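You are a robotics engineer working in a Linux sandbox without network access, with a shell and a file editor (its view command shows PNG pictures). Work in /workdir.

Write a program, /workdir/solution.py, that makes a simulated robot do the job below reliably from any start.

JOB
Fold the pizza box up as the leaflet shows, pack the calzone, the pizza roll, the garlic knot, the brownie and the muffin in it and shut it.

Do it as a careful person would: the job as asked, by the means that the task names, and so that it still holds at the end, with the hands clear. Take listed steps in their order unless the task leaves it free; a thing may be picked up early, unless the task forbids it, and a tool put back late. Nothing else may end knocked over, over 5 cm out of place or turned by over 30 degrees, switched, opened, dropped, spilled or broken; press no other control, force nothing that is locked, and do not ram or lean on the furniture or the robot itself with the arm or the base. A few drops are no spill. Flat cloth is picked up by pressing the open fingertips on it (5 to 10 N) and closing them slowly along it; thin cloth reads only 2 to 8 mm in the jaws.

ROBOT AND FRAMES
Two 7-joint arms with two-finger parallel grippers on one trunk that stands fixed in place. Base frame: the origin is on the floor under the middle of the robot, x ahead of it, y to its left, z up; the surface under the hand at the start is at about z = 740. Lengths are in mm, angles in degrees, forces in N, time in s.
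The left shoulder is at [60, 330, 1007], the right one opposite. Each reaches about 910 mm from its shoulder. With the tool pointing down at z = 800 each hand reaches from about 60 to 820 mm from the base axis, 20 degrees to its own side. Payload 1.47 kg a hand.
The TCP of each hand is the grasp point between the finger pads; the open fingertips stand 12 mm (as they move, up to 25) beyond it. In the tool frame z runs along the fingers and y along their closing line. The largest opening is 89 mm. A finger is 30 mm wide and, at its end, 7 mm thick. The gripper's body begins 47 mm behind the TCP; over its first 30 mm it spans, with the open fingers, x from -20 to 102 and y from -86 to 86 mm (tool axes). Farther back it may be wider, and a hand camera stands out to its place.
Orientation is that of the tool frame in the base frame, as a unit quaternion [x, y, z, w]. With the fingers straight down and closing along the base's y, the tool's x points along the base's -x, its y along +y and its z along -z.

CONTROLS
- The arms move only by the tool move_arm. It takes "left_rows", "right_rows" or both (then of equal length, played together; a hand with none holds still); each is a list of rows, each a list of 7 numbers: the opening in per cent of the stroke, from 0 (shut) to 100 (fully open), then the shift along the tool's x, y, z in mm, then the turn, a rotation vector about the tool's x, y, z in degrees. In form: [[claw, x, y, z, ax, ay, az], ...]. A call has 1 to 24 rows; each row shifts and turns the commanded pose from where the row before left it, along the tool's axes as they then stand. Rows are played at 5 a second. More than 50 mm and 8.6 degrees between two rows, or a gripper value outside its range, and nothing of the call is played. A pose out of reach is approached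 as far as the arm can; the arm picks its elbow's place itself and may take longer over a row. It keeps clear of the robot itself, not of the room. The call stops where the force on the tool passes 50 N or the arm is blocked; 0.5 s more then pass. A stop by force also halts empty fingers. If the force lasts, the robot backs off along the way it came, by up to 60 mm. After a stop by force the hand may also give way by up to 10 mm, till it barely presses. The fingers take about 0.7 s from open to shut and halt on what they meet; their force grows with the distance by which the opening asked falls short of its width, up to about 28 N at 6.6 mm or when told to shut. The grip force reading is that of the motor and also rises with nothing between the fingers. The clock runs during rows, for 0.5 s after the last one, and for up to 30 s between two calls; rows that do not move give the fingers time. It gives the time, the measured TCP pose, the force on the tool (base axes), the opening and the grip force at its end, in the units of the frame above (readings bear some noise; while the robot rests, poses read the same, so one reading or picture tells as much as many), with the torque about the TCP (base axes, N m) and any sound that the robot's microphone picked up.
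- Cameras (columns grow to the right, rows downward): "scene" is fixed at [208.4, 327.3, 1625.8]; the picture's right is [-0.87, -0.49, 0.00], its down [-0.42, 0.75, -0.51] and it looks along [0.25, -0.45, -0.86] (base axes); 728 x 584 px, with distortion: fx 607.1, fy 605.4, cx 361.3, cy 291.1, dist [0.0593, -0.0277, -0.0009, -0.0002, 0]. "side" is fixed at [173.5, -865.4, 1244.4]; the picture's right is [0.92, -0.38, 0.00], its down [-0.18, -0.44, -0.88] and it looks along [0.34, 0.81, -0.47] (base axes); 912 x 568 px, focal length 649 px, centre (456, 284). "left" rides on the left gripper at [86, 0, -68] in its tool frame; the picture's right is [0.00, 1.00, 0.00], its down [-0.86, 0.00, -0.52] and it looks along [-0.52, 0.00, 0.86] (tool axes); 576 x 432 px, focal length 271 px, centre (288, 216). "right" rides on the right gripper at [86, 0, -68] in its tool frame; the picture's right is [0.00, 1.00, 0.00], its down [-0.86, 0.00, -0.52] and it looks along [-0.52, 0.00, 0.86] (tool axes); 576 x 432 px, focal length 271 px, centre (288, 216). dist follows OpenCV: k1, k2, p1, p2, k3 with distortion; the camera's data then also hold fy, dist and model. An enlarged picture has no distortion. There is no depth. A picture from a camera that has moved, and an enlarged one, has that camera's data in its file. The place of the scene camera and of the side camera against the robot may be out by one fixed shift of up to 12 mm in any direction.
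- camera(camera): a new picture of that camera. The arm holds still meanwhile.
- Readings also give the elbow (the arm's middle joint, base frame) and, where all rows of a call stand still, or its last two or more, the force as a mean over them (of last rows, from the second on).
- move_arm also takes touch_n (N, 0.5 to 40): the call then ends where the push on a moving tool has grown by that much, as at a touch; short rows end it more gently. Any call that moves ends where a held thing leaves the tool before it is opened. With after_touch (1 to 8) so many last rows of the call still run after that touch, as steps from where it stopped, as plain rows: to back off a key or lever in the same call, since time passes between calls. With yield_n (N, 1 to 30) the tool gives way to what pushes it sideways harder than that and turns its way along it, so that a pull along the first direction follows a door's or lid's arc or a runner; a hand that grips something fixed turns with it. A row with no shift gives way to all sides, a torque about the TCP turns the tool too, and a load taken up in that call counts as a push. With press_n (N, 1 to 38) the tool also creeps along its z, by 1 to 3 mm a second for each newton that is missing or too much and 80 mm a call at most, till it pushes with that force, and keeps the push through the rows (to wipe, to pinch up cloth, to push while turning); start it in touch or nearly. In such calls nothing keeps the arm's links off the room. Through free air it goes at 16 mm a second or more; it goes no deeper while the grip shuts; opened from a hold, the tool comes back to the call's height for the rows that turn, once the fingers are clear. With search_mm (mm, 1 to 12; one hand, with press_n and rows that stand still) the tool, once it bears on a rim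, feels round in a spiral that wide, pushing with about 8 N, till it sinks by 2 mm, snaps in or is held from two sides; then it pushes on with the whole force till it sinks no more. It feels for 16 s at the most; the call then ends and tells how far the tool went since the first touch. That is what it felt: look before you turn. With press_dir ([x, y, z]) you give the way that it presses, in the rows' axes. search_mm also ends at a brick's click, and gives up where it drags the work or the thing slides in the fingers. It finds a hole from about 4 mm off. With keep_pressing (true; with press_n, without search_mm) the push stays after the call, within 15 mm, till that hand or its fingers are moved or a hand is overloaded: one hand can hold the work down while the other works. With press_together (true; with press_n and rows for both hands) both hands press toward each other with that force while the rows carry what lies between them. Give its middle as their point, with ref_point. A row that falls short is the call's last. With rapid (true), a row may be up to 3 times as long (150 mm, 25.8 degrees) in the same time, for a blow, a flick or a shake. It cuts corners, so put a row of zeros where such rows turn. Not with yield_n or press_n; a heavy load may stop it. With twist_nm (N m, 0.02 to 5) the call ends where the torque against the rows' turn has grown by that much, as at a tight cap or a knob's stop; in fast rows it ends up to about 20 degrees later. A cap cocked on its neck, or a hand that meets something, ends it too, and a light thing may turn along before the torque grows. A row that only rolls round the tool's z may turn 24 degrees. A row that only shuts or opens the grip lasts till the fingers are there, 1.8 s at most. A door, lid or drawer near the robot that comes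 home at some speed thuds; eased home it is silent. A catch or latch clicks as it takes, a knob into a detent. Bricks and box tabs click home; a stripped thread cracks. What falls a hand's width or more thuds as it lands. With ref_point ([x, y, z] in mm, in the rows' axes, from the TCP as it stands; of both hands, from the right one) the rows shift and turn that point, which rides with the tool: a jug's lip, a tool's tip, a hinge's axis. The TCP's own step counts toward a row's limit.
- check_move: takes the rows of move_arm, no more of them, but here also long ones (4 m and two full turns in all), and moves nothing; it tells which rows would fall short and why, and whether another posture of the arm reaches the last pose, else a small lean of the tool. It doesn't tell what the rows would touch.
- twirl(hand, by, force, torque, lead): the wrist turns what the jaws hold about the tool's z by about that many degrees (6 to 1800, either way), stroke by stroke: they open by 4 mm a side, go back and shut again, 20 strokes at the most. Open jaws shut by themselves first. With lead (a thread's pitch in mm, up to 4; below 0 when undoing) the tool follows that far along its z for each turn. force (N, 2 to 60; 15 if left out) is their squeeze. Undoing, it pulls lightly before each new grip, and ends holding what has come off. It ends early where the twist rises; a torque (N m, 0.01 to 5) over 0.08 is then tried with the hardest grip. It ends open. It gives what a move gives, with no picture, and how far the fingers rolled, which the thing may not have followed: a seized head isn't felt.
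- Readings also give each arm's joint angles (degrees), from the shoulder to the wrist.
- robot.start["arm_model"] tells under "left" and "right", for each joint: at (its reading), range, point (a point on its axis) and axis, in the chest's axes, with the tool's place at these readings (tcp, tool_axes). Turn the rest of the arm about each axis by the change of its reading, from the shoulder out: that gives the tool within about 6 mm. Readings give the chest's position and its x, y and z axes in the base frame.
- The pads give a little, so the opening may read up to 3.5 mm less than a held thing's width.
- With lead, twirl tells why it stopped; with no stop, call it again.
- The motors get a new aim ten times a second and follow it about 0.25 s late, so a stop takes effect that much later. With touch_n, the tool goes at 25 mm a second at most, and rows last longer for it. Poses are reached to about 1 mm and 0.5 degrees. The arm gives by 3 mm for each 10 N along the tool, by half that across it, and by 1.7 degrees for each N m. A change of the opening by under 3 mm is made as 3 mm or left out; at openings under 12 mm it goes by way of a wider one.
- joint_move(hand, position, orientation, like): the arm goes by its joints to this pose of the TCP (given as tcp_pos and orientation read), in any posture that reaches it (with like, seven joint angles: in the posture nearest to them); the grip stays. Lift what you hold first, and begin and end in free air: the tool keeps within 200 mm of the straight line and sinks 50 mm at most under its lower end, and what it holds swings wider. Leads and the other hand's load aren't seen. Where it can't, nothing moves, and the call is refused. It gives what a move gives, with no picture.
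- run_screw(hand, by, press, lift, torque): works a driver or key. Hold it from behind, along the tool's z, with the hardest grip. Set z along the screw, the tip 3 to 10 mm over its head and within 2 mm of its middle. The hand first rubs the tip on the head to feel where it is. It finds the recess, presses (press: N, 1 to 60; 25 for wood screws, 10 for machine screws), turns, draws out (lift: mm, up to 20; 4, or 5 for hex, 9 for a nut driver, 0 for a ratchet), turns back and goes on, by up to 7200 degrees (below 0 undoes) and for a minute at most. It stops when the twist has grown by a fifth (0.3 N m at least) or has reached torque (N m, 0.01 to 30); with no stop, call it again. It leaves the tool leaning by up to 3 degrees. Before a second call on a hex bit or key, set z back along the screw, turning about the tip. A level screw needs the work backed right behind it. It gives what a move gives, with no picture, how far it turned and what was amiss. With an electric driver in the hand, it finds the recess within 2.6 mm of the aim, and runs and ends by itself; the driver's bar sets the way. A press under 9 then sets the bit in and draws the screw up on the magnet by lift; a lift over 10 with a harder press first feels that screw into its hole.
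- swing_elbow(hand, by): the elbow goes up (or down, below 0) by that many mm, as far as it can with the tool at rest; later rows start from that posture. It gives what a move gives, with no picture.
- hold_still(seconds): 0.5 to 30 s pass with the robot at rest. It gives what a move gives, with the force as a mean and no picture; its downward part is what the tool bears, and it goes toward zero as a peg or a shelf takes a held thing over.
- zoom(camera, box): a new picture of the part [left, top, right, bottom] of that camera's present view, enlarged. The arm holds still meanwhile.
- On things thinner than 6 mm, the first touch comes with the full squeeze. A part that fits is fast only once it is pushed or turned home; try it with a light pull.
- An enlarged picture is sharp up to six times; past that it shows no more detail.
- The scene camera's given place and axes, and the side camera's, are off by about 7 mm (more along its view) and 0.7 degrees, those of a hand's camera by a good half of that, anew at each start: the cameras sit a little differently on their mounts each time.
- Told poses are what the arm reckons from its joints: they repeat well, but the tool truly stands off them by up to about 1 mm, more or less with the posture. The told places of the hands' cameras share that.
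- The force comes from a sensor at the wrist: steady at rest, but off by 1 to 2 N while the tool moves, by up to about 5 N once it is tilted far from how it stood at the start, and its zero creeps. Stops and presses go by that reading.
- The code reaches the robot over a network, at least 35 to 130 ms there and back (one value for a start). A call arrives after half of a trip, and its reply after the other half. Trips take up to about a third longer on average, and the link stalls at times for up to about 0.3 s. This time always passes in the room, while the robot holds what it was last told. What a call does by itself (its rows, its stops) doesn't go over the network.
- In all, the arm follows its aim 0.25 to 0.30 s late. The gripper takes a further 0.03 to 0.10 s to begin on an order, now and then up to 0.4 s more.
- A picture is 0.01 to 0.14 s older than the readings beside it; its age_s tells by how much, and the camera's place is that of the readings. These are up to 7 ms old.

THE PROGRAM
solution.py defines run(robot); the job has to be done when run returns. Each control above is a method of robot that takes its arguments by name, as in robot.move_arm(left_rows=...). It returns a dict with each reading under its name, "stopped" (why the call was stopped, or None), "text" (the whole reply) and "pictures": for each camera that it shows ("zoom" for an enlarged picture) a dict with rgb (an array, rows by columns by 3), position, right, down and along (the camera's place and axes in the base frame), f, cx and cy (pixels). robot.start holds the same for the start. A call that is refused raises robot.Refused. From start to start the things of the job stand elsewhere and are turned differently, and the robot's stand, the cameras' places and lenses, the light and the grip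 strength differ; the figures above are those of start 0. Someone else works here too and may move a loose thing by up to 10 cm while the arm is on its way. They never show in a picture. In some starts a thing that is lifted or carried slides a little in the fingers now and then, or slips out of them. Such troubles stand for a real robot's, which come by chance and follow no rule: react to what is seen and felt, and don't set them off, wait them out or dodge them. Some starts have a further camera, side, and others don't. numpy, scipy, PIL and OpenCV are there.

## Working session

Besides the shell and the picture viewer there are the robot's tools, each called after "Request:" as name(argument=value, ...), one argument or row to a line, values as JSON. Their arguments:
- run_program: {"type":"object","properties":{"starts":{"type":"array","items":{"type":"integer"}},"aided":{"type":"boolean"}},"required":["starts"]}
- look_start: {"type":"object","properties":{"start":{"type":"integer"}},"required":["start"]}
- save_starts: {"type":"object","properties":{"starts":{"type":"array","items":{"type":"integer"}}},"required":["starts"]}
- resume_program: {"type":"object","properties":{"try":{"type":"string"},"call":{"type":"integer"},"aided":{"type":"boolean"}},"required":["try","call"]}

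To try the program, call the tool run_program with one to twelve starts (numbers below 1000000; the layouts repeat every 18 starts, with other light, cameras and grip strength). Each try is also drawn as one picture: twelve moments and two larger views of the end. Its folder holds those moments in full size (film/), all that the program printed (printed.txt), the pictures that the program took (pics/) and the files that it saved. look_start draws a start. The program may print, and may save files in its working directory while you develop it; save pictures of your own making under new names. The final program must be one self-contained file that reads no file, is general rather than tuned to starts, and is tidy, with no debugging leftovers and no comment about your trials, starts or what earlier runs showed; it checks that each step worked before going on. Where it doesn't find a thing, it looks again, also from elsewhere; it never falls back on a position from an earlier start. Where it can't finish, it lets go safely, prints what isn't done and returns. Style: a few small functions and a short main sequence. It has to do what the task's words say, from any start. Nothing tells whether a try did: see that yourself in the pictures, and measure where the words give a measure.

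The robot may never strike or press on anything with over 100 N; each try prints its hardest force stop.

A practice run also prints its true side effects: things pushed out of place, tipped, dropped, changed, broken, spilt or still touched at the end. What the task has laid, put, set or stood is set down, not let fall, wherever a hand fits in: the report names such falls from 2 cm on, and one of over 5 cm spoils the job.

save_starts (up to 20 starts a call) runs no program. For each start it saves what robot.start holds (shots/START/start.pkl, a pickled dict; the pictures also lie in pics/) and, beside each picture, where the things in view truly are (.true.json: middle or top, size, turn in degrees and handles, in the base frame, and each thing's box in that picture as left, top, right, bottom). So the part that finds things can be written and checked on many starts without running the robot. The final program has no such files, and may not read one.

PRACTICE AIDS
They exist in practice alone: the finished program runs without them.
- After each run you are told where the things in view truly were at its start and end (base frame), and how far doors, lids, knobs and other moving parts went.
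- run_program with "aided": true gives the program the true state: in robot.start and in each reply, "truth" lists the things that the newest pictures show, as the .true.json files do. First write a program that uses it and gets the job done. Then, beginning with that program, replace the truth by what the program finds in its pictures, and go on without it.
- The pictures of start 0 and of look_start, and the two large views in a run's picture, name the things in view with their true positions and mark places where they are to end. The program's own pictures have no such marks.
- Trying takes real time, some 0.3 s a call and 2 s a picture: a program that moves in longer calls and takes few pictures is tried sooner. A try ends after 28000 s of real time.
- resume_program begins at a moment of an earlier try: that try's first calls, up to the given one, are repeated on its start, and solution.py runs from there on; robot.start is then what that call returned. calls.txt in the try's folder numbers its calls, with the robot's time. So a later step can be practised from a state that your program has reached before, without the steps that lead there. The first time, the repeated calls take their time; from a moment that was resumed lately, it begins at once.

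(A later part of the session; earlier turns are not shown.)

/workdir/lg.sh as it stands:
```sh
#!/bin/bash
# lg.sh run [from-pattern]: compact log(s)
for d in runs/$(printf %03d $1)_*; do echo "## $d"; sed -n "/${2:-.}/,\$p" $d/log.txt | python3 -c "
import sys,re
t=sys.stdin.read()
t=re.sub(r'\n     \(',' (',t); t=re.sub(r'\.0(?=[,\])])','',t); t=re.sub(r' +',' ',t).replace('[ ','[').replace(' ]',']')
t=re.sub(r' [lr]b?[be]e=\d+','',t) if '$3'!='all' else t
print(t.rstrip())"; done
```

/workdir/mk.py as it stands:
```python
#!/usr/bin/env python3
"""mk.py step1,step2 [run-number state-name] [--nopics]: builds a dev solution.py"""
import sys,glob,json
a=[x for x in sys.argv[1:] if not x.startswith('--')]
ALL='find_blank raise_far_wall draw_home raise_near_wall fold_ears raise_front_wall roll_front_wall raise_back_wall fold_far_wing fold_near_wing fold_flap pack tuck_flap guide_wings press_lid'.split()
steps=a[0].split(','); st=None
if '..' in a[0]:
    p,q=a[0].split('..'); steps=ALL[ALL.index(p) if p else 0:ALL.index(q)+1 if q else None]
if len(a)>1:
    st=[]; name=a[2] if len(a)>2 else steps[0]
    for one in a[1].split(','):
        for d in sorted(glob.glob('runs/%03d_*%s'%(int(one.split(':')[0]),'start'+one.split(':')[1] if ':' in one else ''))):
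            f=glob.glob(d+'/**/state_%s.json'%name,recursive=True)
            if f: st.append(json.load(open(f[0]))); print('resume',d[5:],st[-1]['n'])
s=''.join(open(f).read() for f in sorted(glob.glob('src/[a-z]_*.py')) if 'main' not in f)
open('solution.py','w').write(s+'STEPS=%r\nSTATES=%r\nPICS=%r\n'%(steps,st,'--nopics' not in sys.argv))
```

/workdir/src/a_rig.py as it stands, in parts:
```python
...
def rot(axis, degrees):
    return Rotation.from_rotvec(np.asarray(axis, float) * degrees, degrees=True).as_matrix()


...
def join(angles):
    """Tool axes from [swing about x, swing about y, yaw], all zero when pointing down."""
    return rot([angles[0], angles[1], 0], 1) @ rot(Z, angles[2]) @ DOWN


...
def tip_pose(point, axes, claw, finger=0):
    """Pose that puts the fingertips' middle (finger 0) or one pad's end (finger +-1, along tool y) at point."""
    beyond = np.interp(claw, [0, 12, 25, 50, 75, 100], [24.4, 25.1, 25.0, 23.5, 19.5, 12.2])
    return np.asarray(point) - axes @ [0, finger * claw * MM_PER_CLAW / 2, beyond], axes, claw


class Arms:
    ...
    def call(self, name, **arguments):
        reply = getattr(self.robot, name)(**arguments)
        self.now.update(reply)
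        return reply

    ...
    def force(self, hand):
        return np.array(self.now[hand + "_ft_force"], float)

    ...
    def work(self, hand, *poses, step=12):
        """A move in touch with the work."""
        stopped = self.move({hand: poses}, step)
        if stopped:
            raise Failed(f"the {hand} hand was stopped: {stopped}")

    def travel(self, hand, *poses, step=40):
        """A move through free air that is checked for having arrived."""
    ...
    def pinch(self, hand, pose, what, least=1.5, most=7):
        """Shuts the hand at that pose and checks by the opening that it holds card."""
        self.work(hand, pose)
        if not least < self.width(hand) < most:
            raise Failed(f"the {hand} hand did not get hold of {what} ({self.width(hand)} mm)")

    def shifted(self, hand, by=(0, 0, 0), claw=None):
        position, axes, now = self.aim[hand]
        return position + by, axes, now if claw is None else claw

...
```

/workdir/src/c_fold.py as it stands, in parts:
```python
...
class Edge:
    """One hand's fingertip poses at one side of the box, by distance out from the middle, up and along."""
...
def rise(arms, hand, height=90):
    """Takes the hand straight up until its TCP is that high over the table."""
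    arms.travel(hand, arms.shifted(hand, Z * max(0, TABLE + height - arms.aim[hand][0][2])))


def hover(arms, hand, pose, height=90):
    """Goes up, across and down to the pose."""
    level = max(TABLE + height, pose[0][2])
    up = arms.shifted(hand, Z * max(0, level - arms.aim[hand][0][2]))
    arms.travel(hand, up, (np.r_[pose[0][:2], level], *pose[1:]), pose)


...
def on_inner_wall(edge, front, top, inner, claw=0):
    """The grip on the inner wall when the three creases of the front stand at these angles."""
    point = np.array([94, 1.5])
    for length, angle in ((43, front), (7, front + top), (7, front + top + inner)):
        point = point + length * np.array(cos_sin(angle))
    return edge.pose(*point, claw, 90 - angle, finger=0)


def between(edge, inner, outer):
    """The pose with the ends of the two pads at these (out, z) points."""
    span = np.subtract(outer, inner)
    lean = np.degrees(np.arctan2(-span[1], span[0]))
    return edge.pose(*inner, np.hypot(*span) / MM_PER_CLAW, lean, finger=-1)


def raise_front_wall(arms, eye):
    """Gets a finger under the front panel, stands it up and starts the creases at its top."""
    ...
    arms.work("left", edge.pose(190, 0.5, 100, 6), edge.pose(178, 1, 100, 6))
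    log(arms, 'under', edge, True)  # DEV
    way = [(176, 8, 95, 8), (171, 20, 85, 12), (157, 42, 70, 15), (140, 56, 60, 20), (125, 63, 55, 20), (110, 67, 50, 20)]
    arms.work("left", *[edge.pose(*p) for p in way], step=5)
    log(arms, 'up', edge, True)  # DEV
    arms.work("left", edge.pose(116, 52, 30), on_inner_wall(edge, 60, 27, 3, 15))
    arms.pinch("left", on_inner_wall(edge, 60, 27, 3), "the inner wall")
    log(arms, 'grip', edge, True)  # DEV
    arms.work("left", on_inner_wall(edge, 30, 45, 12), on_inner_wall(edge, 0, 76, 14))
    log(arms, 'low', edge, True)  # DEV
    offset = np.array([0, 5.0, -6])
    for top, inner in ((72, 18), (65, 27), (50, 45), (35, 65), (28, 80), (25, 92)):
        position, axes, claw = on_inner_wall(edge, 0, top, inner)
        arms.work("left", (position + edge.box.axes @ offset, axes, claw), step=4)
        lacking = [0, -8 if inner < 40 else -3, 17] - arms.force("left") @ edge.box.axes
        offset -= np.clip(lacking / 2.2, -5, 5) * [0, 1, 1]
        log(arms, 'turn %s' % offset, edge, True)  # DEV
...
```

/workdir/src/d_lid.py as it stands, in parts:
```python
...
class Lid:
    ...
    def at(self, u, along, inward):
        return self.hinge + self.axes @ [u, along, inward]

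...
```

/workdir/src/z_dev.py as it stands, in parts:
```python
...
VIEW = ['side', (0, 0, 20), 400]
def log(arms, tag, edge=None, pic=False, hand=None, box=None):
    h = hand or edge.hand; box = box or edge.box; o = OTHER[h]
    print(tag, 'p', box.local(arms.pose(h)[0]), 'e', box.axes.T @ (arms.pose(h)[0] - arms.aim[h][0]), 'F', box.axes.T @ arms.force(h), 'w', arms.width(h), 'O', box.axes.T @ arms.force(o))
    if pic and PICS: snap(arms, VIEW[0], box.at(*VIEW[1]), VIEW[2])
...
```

```bash
cd /workdir; python3 - <<'E'
s=open('src/c_fold.py').read()
old=s[s.index('    arms.work("left", on_inner_wall(edge, 30, 45, 12)'):]
new='''    arms.work("left", on_inner_wall(edge, 30, 28, 8), on_inner_wall(edge, 6, 40, 12))
    offset = np.array([0, 3.0, -8])
    for top, inner in ((42, 16), (35, 25), (27, 45), (22, 65), (20, 80), (18, 97)):
        position, axes, claw = on_inner_wall(edge, 0, top, inner)
        arms.work("left", (position + edge.box.axes @ offset, axes, claw), step=4)
        offset += np.clip((arms.force("left") @ edge.box.axes - [0, -3, 17]) / 2.5, -5, 5) * [0, 1, 1]
        log(arms, 'turn %s' % offset, edge, inner > 90)  # DEV
    arms.call("hold_still", seconds=5)
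    arms.work("left", on_inner_wall(edge, 15, 20, 70), on_inner_wall(edge, 45, 15, 52),
              on_inner_wall(edge, 40, 15, 52, 35))
    log(arms, 'free', edge, True)  # DEV


def roll_front_wall(arms, eye):
    """Backs the front wall with one finger while the other rolls the inner wall down against it."""
    VIEW[0] = 'left'  # DEV
    edge = Edge(eye.box, "left", Y, 180)
    hover(arms, "left", between(edge, (156, 28), (168, 19)), 115)
    way = [((132, 36), (142, 24)), ((112, 52), (124, 28)), ((90, 64), (110, 31)), ((77, 66), (99, 32)),
           ((69, 58), (99, 31)), ((68, 47), (99, 29)), ((70, 36), (99, 24)), ((73, 24), (98.5, 17)),
           ((76, 10), (98, 8)), ((84, 8), (96, 8))]
    for p in way:
        arms.work("left", between(edge, *p), step=6)
        log(arms, 'roll', edge, True)  # DEV
    arms.pinch("left", arms.shifted("left", claw=0), "the front wall", 7, 12)
    log(arms, 'pinch', edge, True)  # DEV


def seat_tabs(arms, eye):
    """Presses the wall top down with the right hand until the tabs click into their slots."""
    box = eye.box
    axes = box.axes @ rot(Y, -18) @ join([0, 0, -270])
    rise(arms, "right", 100)
    arms.travel("right", tip_pose(box.at(-62, -20, 75), axes, 0), tip_pose(box.at(-62, 90, 62), axes, 0))
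    log(arms, 'above', hand="right", box=box)  # DEV
    for z in (46, 40, 34):
        arms.work("right", tip_pose(box.at(-62, 90, z), axes, 0), step=3)
        log(arms, 'seat', hand="right", box=box, pic=True)  # DEV
    arms.work("left", arms.shifted("left", claw=35))
    log(arms, 'open', hand="right", box=box, pic=True)  # DEV
    arms.travel("right", tip_pose(box.at(-62, 90, 62), axes, 0), tip_pose(box.at(-62, -60, 110), axes, 0))
'''
s=s.replace(old,new)
s=s.replace("lean, finger=-1)\n\n\ndef raise_front","lean, 42, finger=-1)\n\n\ndef raise_front")
open('src/c_fold.py','w').write(s)
s=open('mk.py').read().replace("roll_front_wall raise_back","roll_front_wall seat_tabs raise_back");open('mk.py','w').write(s)
E
./mk.py raise_front_wall..seat_tabs 49:22; cat src/d_lid.py; cat kin.py | head -50
```

```text
resume 049_start22 94


# ---------------------------------------------------------------- the lid

SPOT, SPOT_YAW = np.array([425.0, -110.0]), 12
SHUT, SHUT_YAW = np.array([440.0, -75.0]), -3
REST = 38


class Lid:
    """The lid's frame for given angles of the back wall and of the lid: u, along the lid, into its inner face."""

    def __init__(self, box, back, lid=0):
        cos, sin = cos_sin(back)
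        self.hinge = box.at(0, -94 - 43 * cos, 1.5 + 43 * sin)
        self.axes = box.axes @ rot(X, -back - lid) @ np.diag([1, -1, 1])

    def at(self, u, along, inward):
        return self.hinge + self.axes @ [u, along, inward]

    def pose(self, point, approach, closing, claw):
        """A pose from vectors in the lid's frame; the fingers point along approach, tool y along closing."""
        z, y = self.axes @ approach, self.axes @ closing
        return tip_pose(self.at(*point), np.column_stack([np.cross(y, z), y, z]), claw)

    def on_wing(self, side, angle, claw=0, back=0):
        """The grip on the front end of a wing folded by that angle, or that much short of it."""
        cos, sin = cos_sin(angle)
        out, normal = np.array([side * cos, 0, sin]), np.array([-side * sin, 0, cos])
        approach = -0.94 * Y - 0.342 * out
        return self.pose(side * 84.5 * X + 142 * Y + 21 * out - back * approach, approach, -normal, claw)

    def on_flap(self, angle, claw=0, back=0):
        cos, sin = cos_sin(angle)
        out = np.array([0, cos, sin])
        return self.pose(178 * Y + (15 + back) * out, -out, np.array([0, sin, -cos]), claw)

    def astride(self, outer, inner):
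        """The pose over the lid's front end with the ends of the two pads at these (along, inward) points."""
        span = np.r_[0, np.subtract(inner, outer)]
        opening = np.linalg.norm(span)
        return self.pose(np.r_[0, outer] + span / 2, np.cross(X, span) / opening, -span / opening, opening / MM_PER_CLAW)


def on_front(box, claw=0, z=9):
    return Edge(box, "left", Y, 180).pose(90.5, z, claw, finger=0)


def take_front_wall(arms, eye):
    hover(arms, "left", on_front(eye.box, 30), 80)
    arms.pinch("left", on_front(eye.box), "the front wall", 7, 12)


def raise_back_wall(arms, eye):
    VIEW[0] = 'right'  # DEV
    step_aside(arms, eye.box, "right")
    eye.find_box(RIM, -20, 10, 180)
    take_front_wall(arms, eye)
    eye.box = Box(SPOT, SPOT_YAW)
    box = Box(SPOT, SPOT_YAW, 25)
    lid = Lid(box, -2.2, -1.4)
    hover(arms, "right", lid.on_wing(1, 0, 50, 90), 260)
    arms.work("left", on_front(Box(SPOT, SPOT_YAW)), on_front(box), step=15)
    log(arms, 'tilted', hand='left', box=Box(SPOT, SPOT_YAW), pic=True)  # DEV
    arms.work("right", lid.on_wing(1, 0, 50), step=20)
    arms.pinch("right", lid.on_wing(1, 0), "the far wing")
    log(arms, 'grip', hand='right', box=Box(SPOT, SPOT_YAW), pic=True)  # DEV
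    boxes = [Box(SPOT, SPOT_YAW, tilt) for tilt in (17, 8, 0)]
    arms.move({"left": [on_front(b) for b in boxes], "right": [Lid(b, a).on_wing(1, 0) for b, a in zip(boxes, (8, 20, 32))]}, 15)
    box = boxes[-1]
    log(arms, 'flat', hand='right', box=box, pic=True)  # DEV
    arms.work("right", *[Lid(box, a).on_wing(1, 0) for a in (42, 52, 61, 70, 79, 88)], step=20)
    log(arms, 'up', hand='right', box=box, pic=True)  # DEV


def fold_wing(arms, box, side, back):
    lid = Lid(box, back)
    arms.work("right", *[lid.on_wing(side, a) for a in range(15, 106, 15)])
    log(arms, 'rolled', hand='right', box=box, pic=True)  # DEV
    arms.call("hold_still", seconds=6)
    arms.work("right", *[Lid(box, b).on_wing(side, a) for a, b in np.linspace((105, back), (60, REST), 5)[1:]], step=20)
    log(arms, 'back', hand='right', box=box, pic=True)  # DEV
    lid = Lid(box, REST)
    arms.work("right", lid.on_wing(side, 60, 25))
    arms.work("right", lid.on_wing(side, 60, 25, 80), step=25)
    log(arms, 'free', hand='right', box=box, pic=True)  # DEV


def fold_far_wing(arms, eye):
    fold_wing(arms, Box(SPOT, SPOT_YAW), 1, 88)


def fold_near_wing(arms, eye):
    VIEW[0] = 'right'  # DEV
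    box = Box(SPOT, SPOT_YAW)
    lid = Lid(box, REST)
    arms.travel("right", lid.on_wing(-1, 0, 80, 90))
    log(arms, 'before', hand='right', box=box, pic=True)  # DEV
    arms.work("right", lid.on_wing(-1, 0, 80), step=25)
    arms.pinch("right", lid.on_wing(-1, 0), "the near wing")
    log(arms, 'grip', hand='right', box=box, pic=True)  # DEV
    arms.work("right", *[Lid(box, a).on_wing(-1, 0) for a in (48, 58, 68)], step=20)
    fold_wing(arms, box, -1, 68)


def fold_flap(arms, eye):
    VIEW[0] = 'right'  # DEV
    box = Box(SPOT, SPOT_YAW)
    lid = Lid(box, REST)
    arms.travel("right", lid.on_flap(0, 80, 70))
    log(arms, 'before', hand='right', box=box, pic=True)  # DEV
    arms.work("right", lid.on_flap(0, 80), step=25)
    arms.pinch("right", lid.on_flap(0), "the flap")
    log(arms, 'grip', hand='right', box=box, pic=True)  # DEV
    arms.work("right", *[Lid(box, b).on_flap(a) for a, b in np.linspace((0, REST), (120, 15), 9)[1:]])
    log(arms, 'bent', hand='right', box=box, pic=True)  # DEV
    arms.call("hold_still", seconds=4)
    arms.work("right", *[Lid(box, b).on_flap(a) for a, b in np.linspace((120, 15), (68, REST), 4)[1:]], step=20)
    arms.work("right", lid.on_flap(68, 30))
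    arms.work("right", lid.on_flap(68, 30, 50), step=25)
    log(arms, 'free', hand='right', box=box, pic=True)  # DEV


def tuck_flap(arms, eye):
    """Backs the lid with one finger while the other folds the flap right over, and starts the lid's hinge."""
    VIEW[0] = 'side'; VIEW[1] = (0, -100, 100); VIEW[2] = 500  # DEV
    take_front_wall(arms, eye)
    box = eye.box = Box(SHUT, SHUT_YAW)
    arms.work("left", on_front(box))
    lid = Lid(box, 27)
    arms.jump("right", *lid.astride((250, -25), (250, 55))[:2])
    arms.travel("right", lid.astride((235, -25), (235, 55)))
    arms.work("right", lid.astride((160, -25), (160, 55)), step=20)
    log(arms, 'astride', hand='right', box=box, pic=False)  # DEV
    arms.work("right", *[Lid(box, back).astride((160, -1.5), (160, 68)) for back in range(30, 81, 10)], step=20)
    log(arms, 'lifted', hand='right', box=box, pic=False)  # DEV
    lid = Lid(box, 80)
    way = [(166, (205, 55)), (168, (199, 25)), (166, (180, 27)), (160, (164, 22)), (150, (150, 14)), (143, (143, 10.5))]
    arms.work("right", *[lid.astride((along, -1.5), inner) for along, inner in way[:2]], step=10)
    log(arms, 'poised', hand='right', box=box, pic=False)  # DEV
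    arms.work("right", *[lid.astride((along, -1.5), inner) for along, inner in way[2:]], step=6)
    log(arms, 'pinched', hand='right', box=box, pic=False)  # DEV
    arms.work("right", Lid(box, 88).astride((143, -1.5), (143, 10.5)))
    arms.work("left", on_front(box, 30))
    hover(arms, "left", (box.at(-140, 250, 150), *arms.aim["left"][1:]))
    arms.work("right", *[Lid(box, 88, a).astride((143, -1.5), (143, 10.5)) for a in range(10, 41, 10)], step=15)
    log(arms, 'hinge', hand='right', box=box, pic=True)  # DEV
    arms.call("hold_still", seconds=6)
import pickle,numpy as np,sys
from scipy.spatial.transform import Rotation as Rot
from scipy.optimize import least_squares
np.set_printoptions(precision=0,suppress=True,linewidth=200)
M=pickle.load(open('/workdir/shots/16/start.pkl','rb'))['arm_model']
def fk(h,q):
    m=M[h]; R=np.eye(3); t=np.array([0,0,1007.]); P=[];A=[]
    for p,a,q0,qi in zip(m['point'],m['axis'],m['at'],q):
        p=np.array(p);a=np.array(a); P.append(R@p+t); A.append(R@a)
        r=Rot.from_rotvec(a*(qi-q0),degrees=True).as_matrix(); t=t+R@(p-r@p); R=R@r
    return R@np.array(m['tcp'])+t, R@np.array(m['tool_axes']).T, P, A
def chain(h,q):
    p,R,P,A=fk(h,q)
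    a5=A[4]*np.sign(A[4]@(P[4]-P[3]))
    return np.array([P[1],P[2],P[3],P[4]-a5*342.5,P[4],P[6]-R[:,2]*97,P[6],p-R[:,2]*60])
def dense(c): return np.concatenate([np.linspace(a,b,12) for a,b in zip(c,c[1:])])
def gap(ql,qr,skip=True):
    a=dense(chain('left',ql));b=dense(chain('right',qr)); D=np.linalg.norm(a[:,None]-b[None],axis=2)
    if skip: D[60:,60:]=999
    i,j=np.unravel_index(D.argmin(),D.shape); return round(D.min()),int(i//12),int(j//12)
def swing(h,q):
    p,R,P,A=fk(h,q); w=P[4]-P[1]; w/=np.linalg.norm(w); e=P[3]-P[1]; up=np.array([0,0,1.])-w*w[2]; up/=np.linalg.norm(up)
    s=np.cross(w,up)*(1 if h=='right' else -1)
    return np.degrees(np.arctan2(e@s,e@up))
def ik(h,p,R,q0,sw=None):
    def f(q):
        a,b,_,_=fk(h,q)
        return np.r_[a-p,Rot.from_matrix(R.T@b).as_rotvec(degrees=True)*5,(swing(h,q)-sw)*0.5 if sw is not None else 0,(q-q0)*0.002]
    r=least_squares(f,q0); return r.x,np.linalg.norm(r.fun[:6])
def margin(h,q):
    r=np.array(M[h]['range']); m=np.minimum(q-r[:,0],r[:,1]-q); return round(m.min()),int(m.argmin()+1)
if __name__=='__main__':
    L=[82.7,56.0,-30.8,66.7,27.8,64.3,141.5]
    for R in ([18.4,21.9,1.7,124.3,-0.9,33.8,111.0],[-38.6,43.2,61.9,120.5,-52.3,49.6,145.5],[-46.2,59.0,74.4,118.7,-67.4,63.2,153.0],[-48.9,71.1,81.6,118.0,-76.6,74.1,156.1]):
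        print(gap(L,R),swing('right',R),fk('right',R)[0],swing('left',L))
    print(chain('left',L),chain('right',R))
```

Request:
resume_program(
  try="049_start22",
  call=94,
  aided=true,
)

```text
start 22: the program ran to its end; ended at 233 s after 53 calls; force stops 0; side effects: pizza box is still touched; pizza box front is still touched; pizza box inner is still touched; picture: runs/056_start22/film.png
truly, at the start (base frame, mm): pizza box middle [351.0, -175.0, 741.0], turned -179.0 degrees; calzone middle [315.0, 192.0, 764.0], turned -89.0 degrees; pizza box inside top [351.0, -176.0, 743.0], turned -179.0 degrees; pizza roll middle [417.0, 196.0, 763.0], turned -89.0 degrees; garlic knot middle [519.0, 197.0, 763.0], turned -89.0 degrees; brownie middle [367.0, 123.0, 763.0], turned -89.0 degrees; muffin middle [469.0, 125.0, 766.0], turned -89.0 degrees; pizza box left front ear middle [459.0, -54.0, 741.0], turned to -0.0 degrees (shut 90.0, open 0.0); pizza box left side middle [462.0, -172.0, 741.0], turned to 0.0 degrees (shut 90.0, open 0.0); pizza box front wall middle [349.0, -59.0, 741.0], turned to -0.0 degrees (shut 90.0, open 0.0); pizza box wall top middle [348.0, -34.0, 741.0], turned to 0.0 degrees (shut 90.0, open 0.0); pizza box inner wall middle [348.0, -9.0, 741.0], turned to 0.0 degrees (shut 90.0, open 0.0); pizza box right front ear middle [238.0, -59.0, 741.0], turned to -0.0 degrees (shut 90.0, open 0.0); bread board middle [417.0, 160.0, 746.0], turned -89.0 degrees; pizza box left back ear middle [464.0, -287.0, 741.0], turned to 0.0 degrees (shut 90.0, open 0.0); pizza box right side middle [240.0, -177.0, 741.0], turned to 0.0 degrees (shut 90.0, open 0.0)
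truly, at the end (base frame, mm): pizza box middle [432.0, -158.0, 741.0], turned 175.0 degrees; calzone middle [315.0, 192.0, 764.0], turned -89.0 degrees; pizza box inside top [431.0, -160.0, 743.0], turned 175.0 degrees; pizza roll middle [417.0, 196.0, 763.0], turned -89.0 degrees; garlic knot middle [519.0, 197.0, 763.0], turned -89.0 degrees; brownie middle [367.0, 123.0, 763.0], turned -89.0 degrees; muffin middle [469.0, 125.0, 766.0], turned -89.0 degrees; pizza box left front ear middle [503.0, -74.0, 766.0], turned to 91.6 degrees (shut 90.0, open 0.0); pizza box wall top middle [439.0, -67.0, 787.0], turned to 31.7 degrees (shut 90.0, open 0.0); pizza box inner wall middle [438.0, -82.0, 774.0], turned to 108.6 degrees (shut 90.0, open 0.0); pizza box front wall middle [439.0, -65.0, 763.0], turned to 90.7 degrees (shut 90.0, open 0.0); pizza box back wall middle [422.0, -274.0, 741.0], turned to 0.2 degrees (shut 90.0, open 0.0); pizza box right back ear middle [357.0, -247.0, 765.0], turned to 81.1 degrees (shut 90.0, open 0.0); pizza box left back ear middle [491.0, -258.0, 765.0], turned to 80.7 degrees (shut 90.0, open 0.0); pizza box right side middle [341.0, -151.0, 763.0], turned to 84.0 degrees (shut 90.0, open 0.0); pizza box left side middle [523.0, -166.0, 763.0], turned to 84.0 degrees (shut 90.0, open 0.0)
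truly, parts that move: pizza box left front ear turns from 90 (shut) to 0 (open) degrees: -0 at the start, -0 to 95.3 on the way, 91.6 at the end; pizza box left side turns from 90 (shut) to 0 (open) degrees: 0 at the start, 0 to 84 on the way, 84 at the end; pizza box front wall turns from 90 (shut) to 0 (open) degrees: -0 at the start, -0.3 to 91.1 on the way, 90.7 at the end; pizza box wall top turns from 90 (shut) to 0 (open) degrees: 0 at the start, 0 to 34.1 on the way, 31.7 at the end; pizza box inner wall turns from 90 (shut) to 0 (open) degrees: 0 at the start, -1.5 to 108.6 on the way, 108.6 at the end; pizza box right front ear turns from 90 (shut) to 0 (open) degrees: -0 at the start, -0 to 81.8 on the way, 80.8 at the end; pizza box left back ear turns from 90 (shut) to 0 (open) degrees: 0 at the start, 0 to 80.8 on the way, 80.7 at the end; pizza box right side turns from 90 (shut) to 0 (open) degrees: 0 at the start, 0 to 84 on the way, 84 at the end
FAILED roll_front_wall the left hand did not get hold of the front wall (24.0 mm)
```

```bash
cd /workdir; ./lg.sh 56 '^grip'
```

```text
## runs/056_start22
grip p [0. 115.9 79.] e [0. 0. 1.1] F [-0.2 0.9 1.7] w 2.9 O [-0.7 -4.2 16.7] ([431, -159, 741], 176, 0) iw=5 wt=22 fw=62 lfe=82 rfe=81 rs=78
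turn [0. 4.9 -10.] p [0.8 161.2 32.8] e [0.8 -0.6 7.2] F [-3.8 1.8 12.1] w 3.1 O [-0.4 -4.4 16.3]
turn [0. 6.7 -10.4] p [0.8 160.9 32.6] e [0.8 -2.4 9.1] F [-5.6 1.5 15.9] w 3.1 O [-0.4 -4.4 16.1]
turn [0. 6.9 -11.2] p [1. 154.9 34.6] e [1. -4.8 9.7] F [-2.2 -2.5 15.1] w 3.1 O [-0.4 -3.6 16.]
turn [0. 7.8 -10.8] p [1.1 147. 36.1] e [1.1 -5.1 11.] F [-3.9 -0.7 17.8] w 3.1 O [-0.1 -2.8 15.8]
turn [0. 8.1 -10.4] p [1.5 139.7 35.2] e [1.5 -6.3 10.5] F [-3.7 -2.2 18.] w 3.1 O [-0.1 -2.6 15.7]
turn [0. 7.5 -10.2] p [1.5 131.5 32.5] e [1.5 -7.1 10.1] F [-0.8 -4.6 17.5] w 3.1 O [-0.1 -2.2 16.] ([431, -159, 741], 175, 0) iw=99 wt=15 lfe=82 rfe=81 rs=78
free p [-0.5 122. 66.2] e [-0.5 0.2 0.5] F [-0.4 0.5 0.7] w 31.2 O [-0.6 -2.7 16.2] ([431, -158, 741], 176, 0) iw=59 wt=16 fw=19 lfe=82 rfe=81 rs=78
 after ([431, -158, 741], 176, 0) iw=59 wt=16 fw=19 lfe=82 rfe=81 rs=78
== roll_front_wall call 124 t 214.5
roll p [42. 157.3 47.1] e [-0. 1. 1.1] F [0.2 1.8 0.2] w 13.9 O [-0.5 -2.2 15.8] ([431, -158, 741], 176, 0) wt=22 iw=75 lfe=82 fw=29 rs=78 ls=77
roll p [41.6 140.1 51.7] e [-0.4 0. 0.7] F [-0.2 1.4 -0.1] w 26.4 O [-0.2 -1.8 15.6] ([431, -158, 741], 176, 0) wt=22 iw=73 lfe=82 fw=47 rs=78 ls=77
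roll p [42.3 123.3 59.8] e [0.3 2.9 -0.1] F [-1. 3.1 -1.] w 39.6 O [-0.3 -1.9 15.7] ([431, -158, 741], 176, 0) wt=19 lfe=82 iw=67 fw=60 rs=78 ls=77
roll p [42.7 111. 62.2] e [0.7 3. 0.3] F [-0.2 3.2 -0.8] w 39.1 O [-0.6 -2.1 15.9] ([431, -158, 741], 176, 0) lfe=87 wt=16 iw=58 fw=80 rs=77 ls=76
roll p [41.9 100.8 62.2] e [-0.1 0.9 0.] F [-0.1 2. -1.] w 39.1 O [-0.2 -1.8 15.8] ([431, -158, 741], 176, 0) lfe=88 wt=19 iw=65 fw=84 rs=77 ls=76
roll p [42.2 94.4 62.9] e [0.2 -1.2 4.1] F [-1.5 1.5 4.1] w 35.5 O [0. -1.6 15.5] ([431, -158, 741], 176, 0) lfe=94 wt=17 iw=74 fw=90 rs=77 ls=77
roll p [42.3 90.7 63.7] e [0.3 -3.1 11.2] F [-5.3 2.1 14.5] w 33.6 O [0. -1.6 15.1] ([431, -158, 741], 176, 0) lfe=95 wt=14 iw=82 fw=91 rs=78 ls=78
roll p [42.4 88.9 61.2] e [0.4 -3.4 16.9] F [-9.4 5.5 24.7] w 30.8 O [0. -1.5 14.9] ([431, -158, 741], 176, 0) lfe=93 wt=15 iw=95 fw=91 rs=79 ls=80
roll p [42.8 85.3 59.5] e [0.8 -4. 25.6] F [-14.5 9.5 38.3] w 29.2 O [0.6 -1.4 14.7] ([431, -158, 741], 175, 0) lfe=92 wt=20 iw=101 fw=91 rs=81 ls=81
roll p [43.5 84.4 56.1] e [1.5 -5.6 23.] F [-10.8 5.3 33.9] w 25.9 O [0.5 -1.7 14.5] ([432, -158, 741], 175, 0) lfe=92 wt=27 iw=106 fw=91 rs=83 ls=83
FAILED roll_front_wall the left hand did not get hold of the front wall (24.0 mm)
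 after ([432, -158, 741], 175, 0) lfe=92 wt=31 iw=108 fw=91 rs=84 ls=84
```

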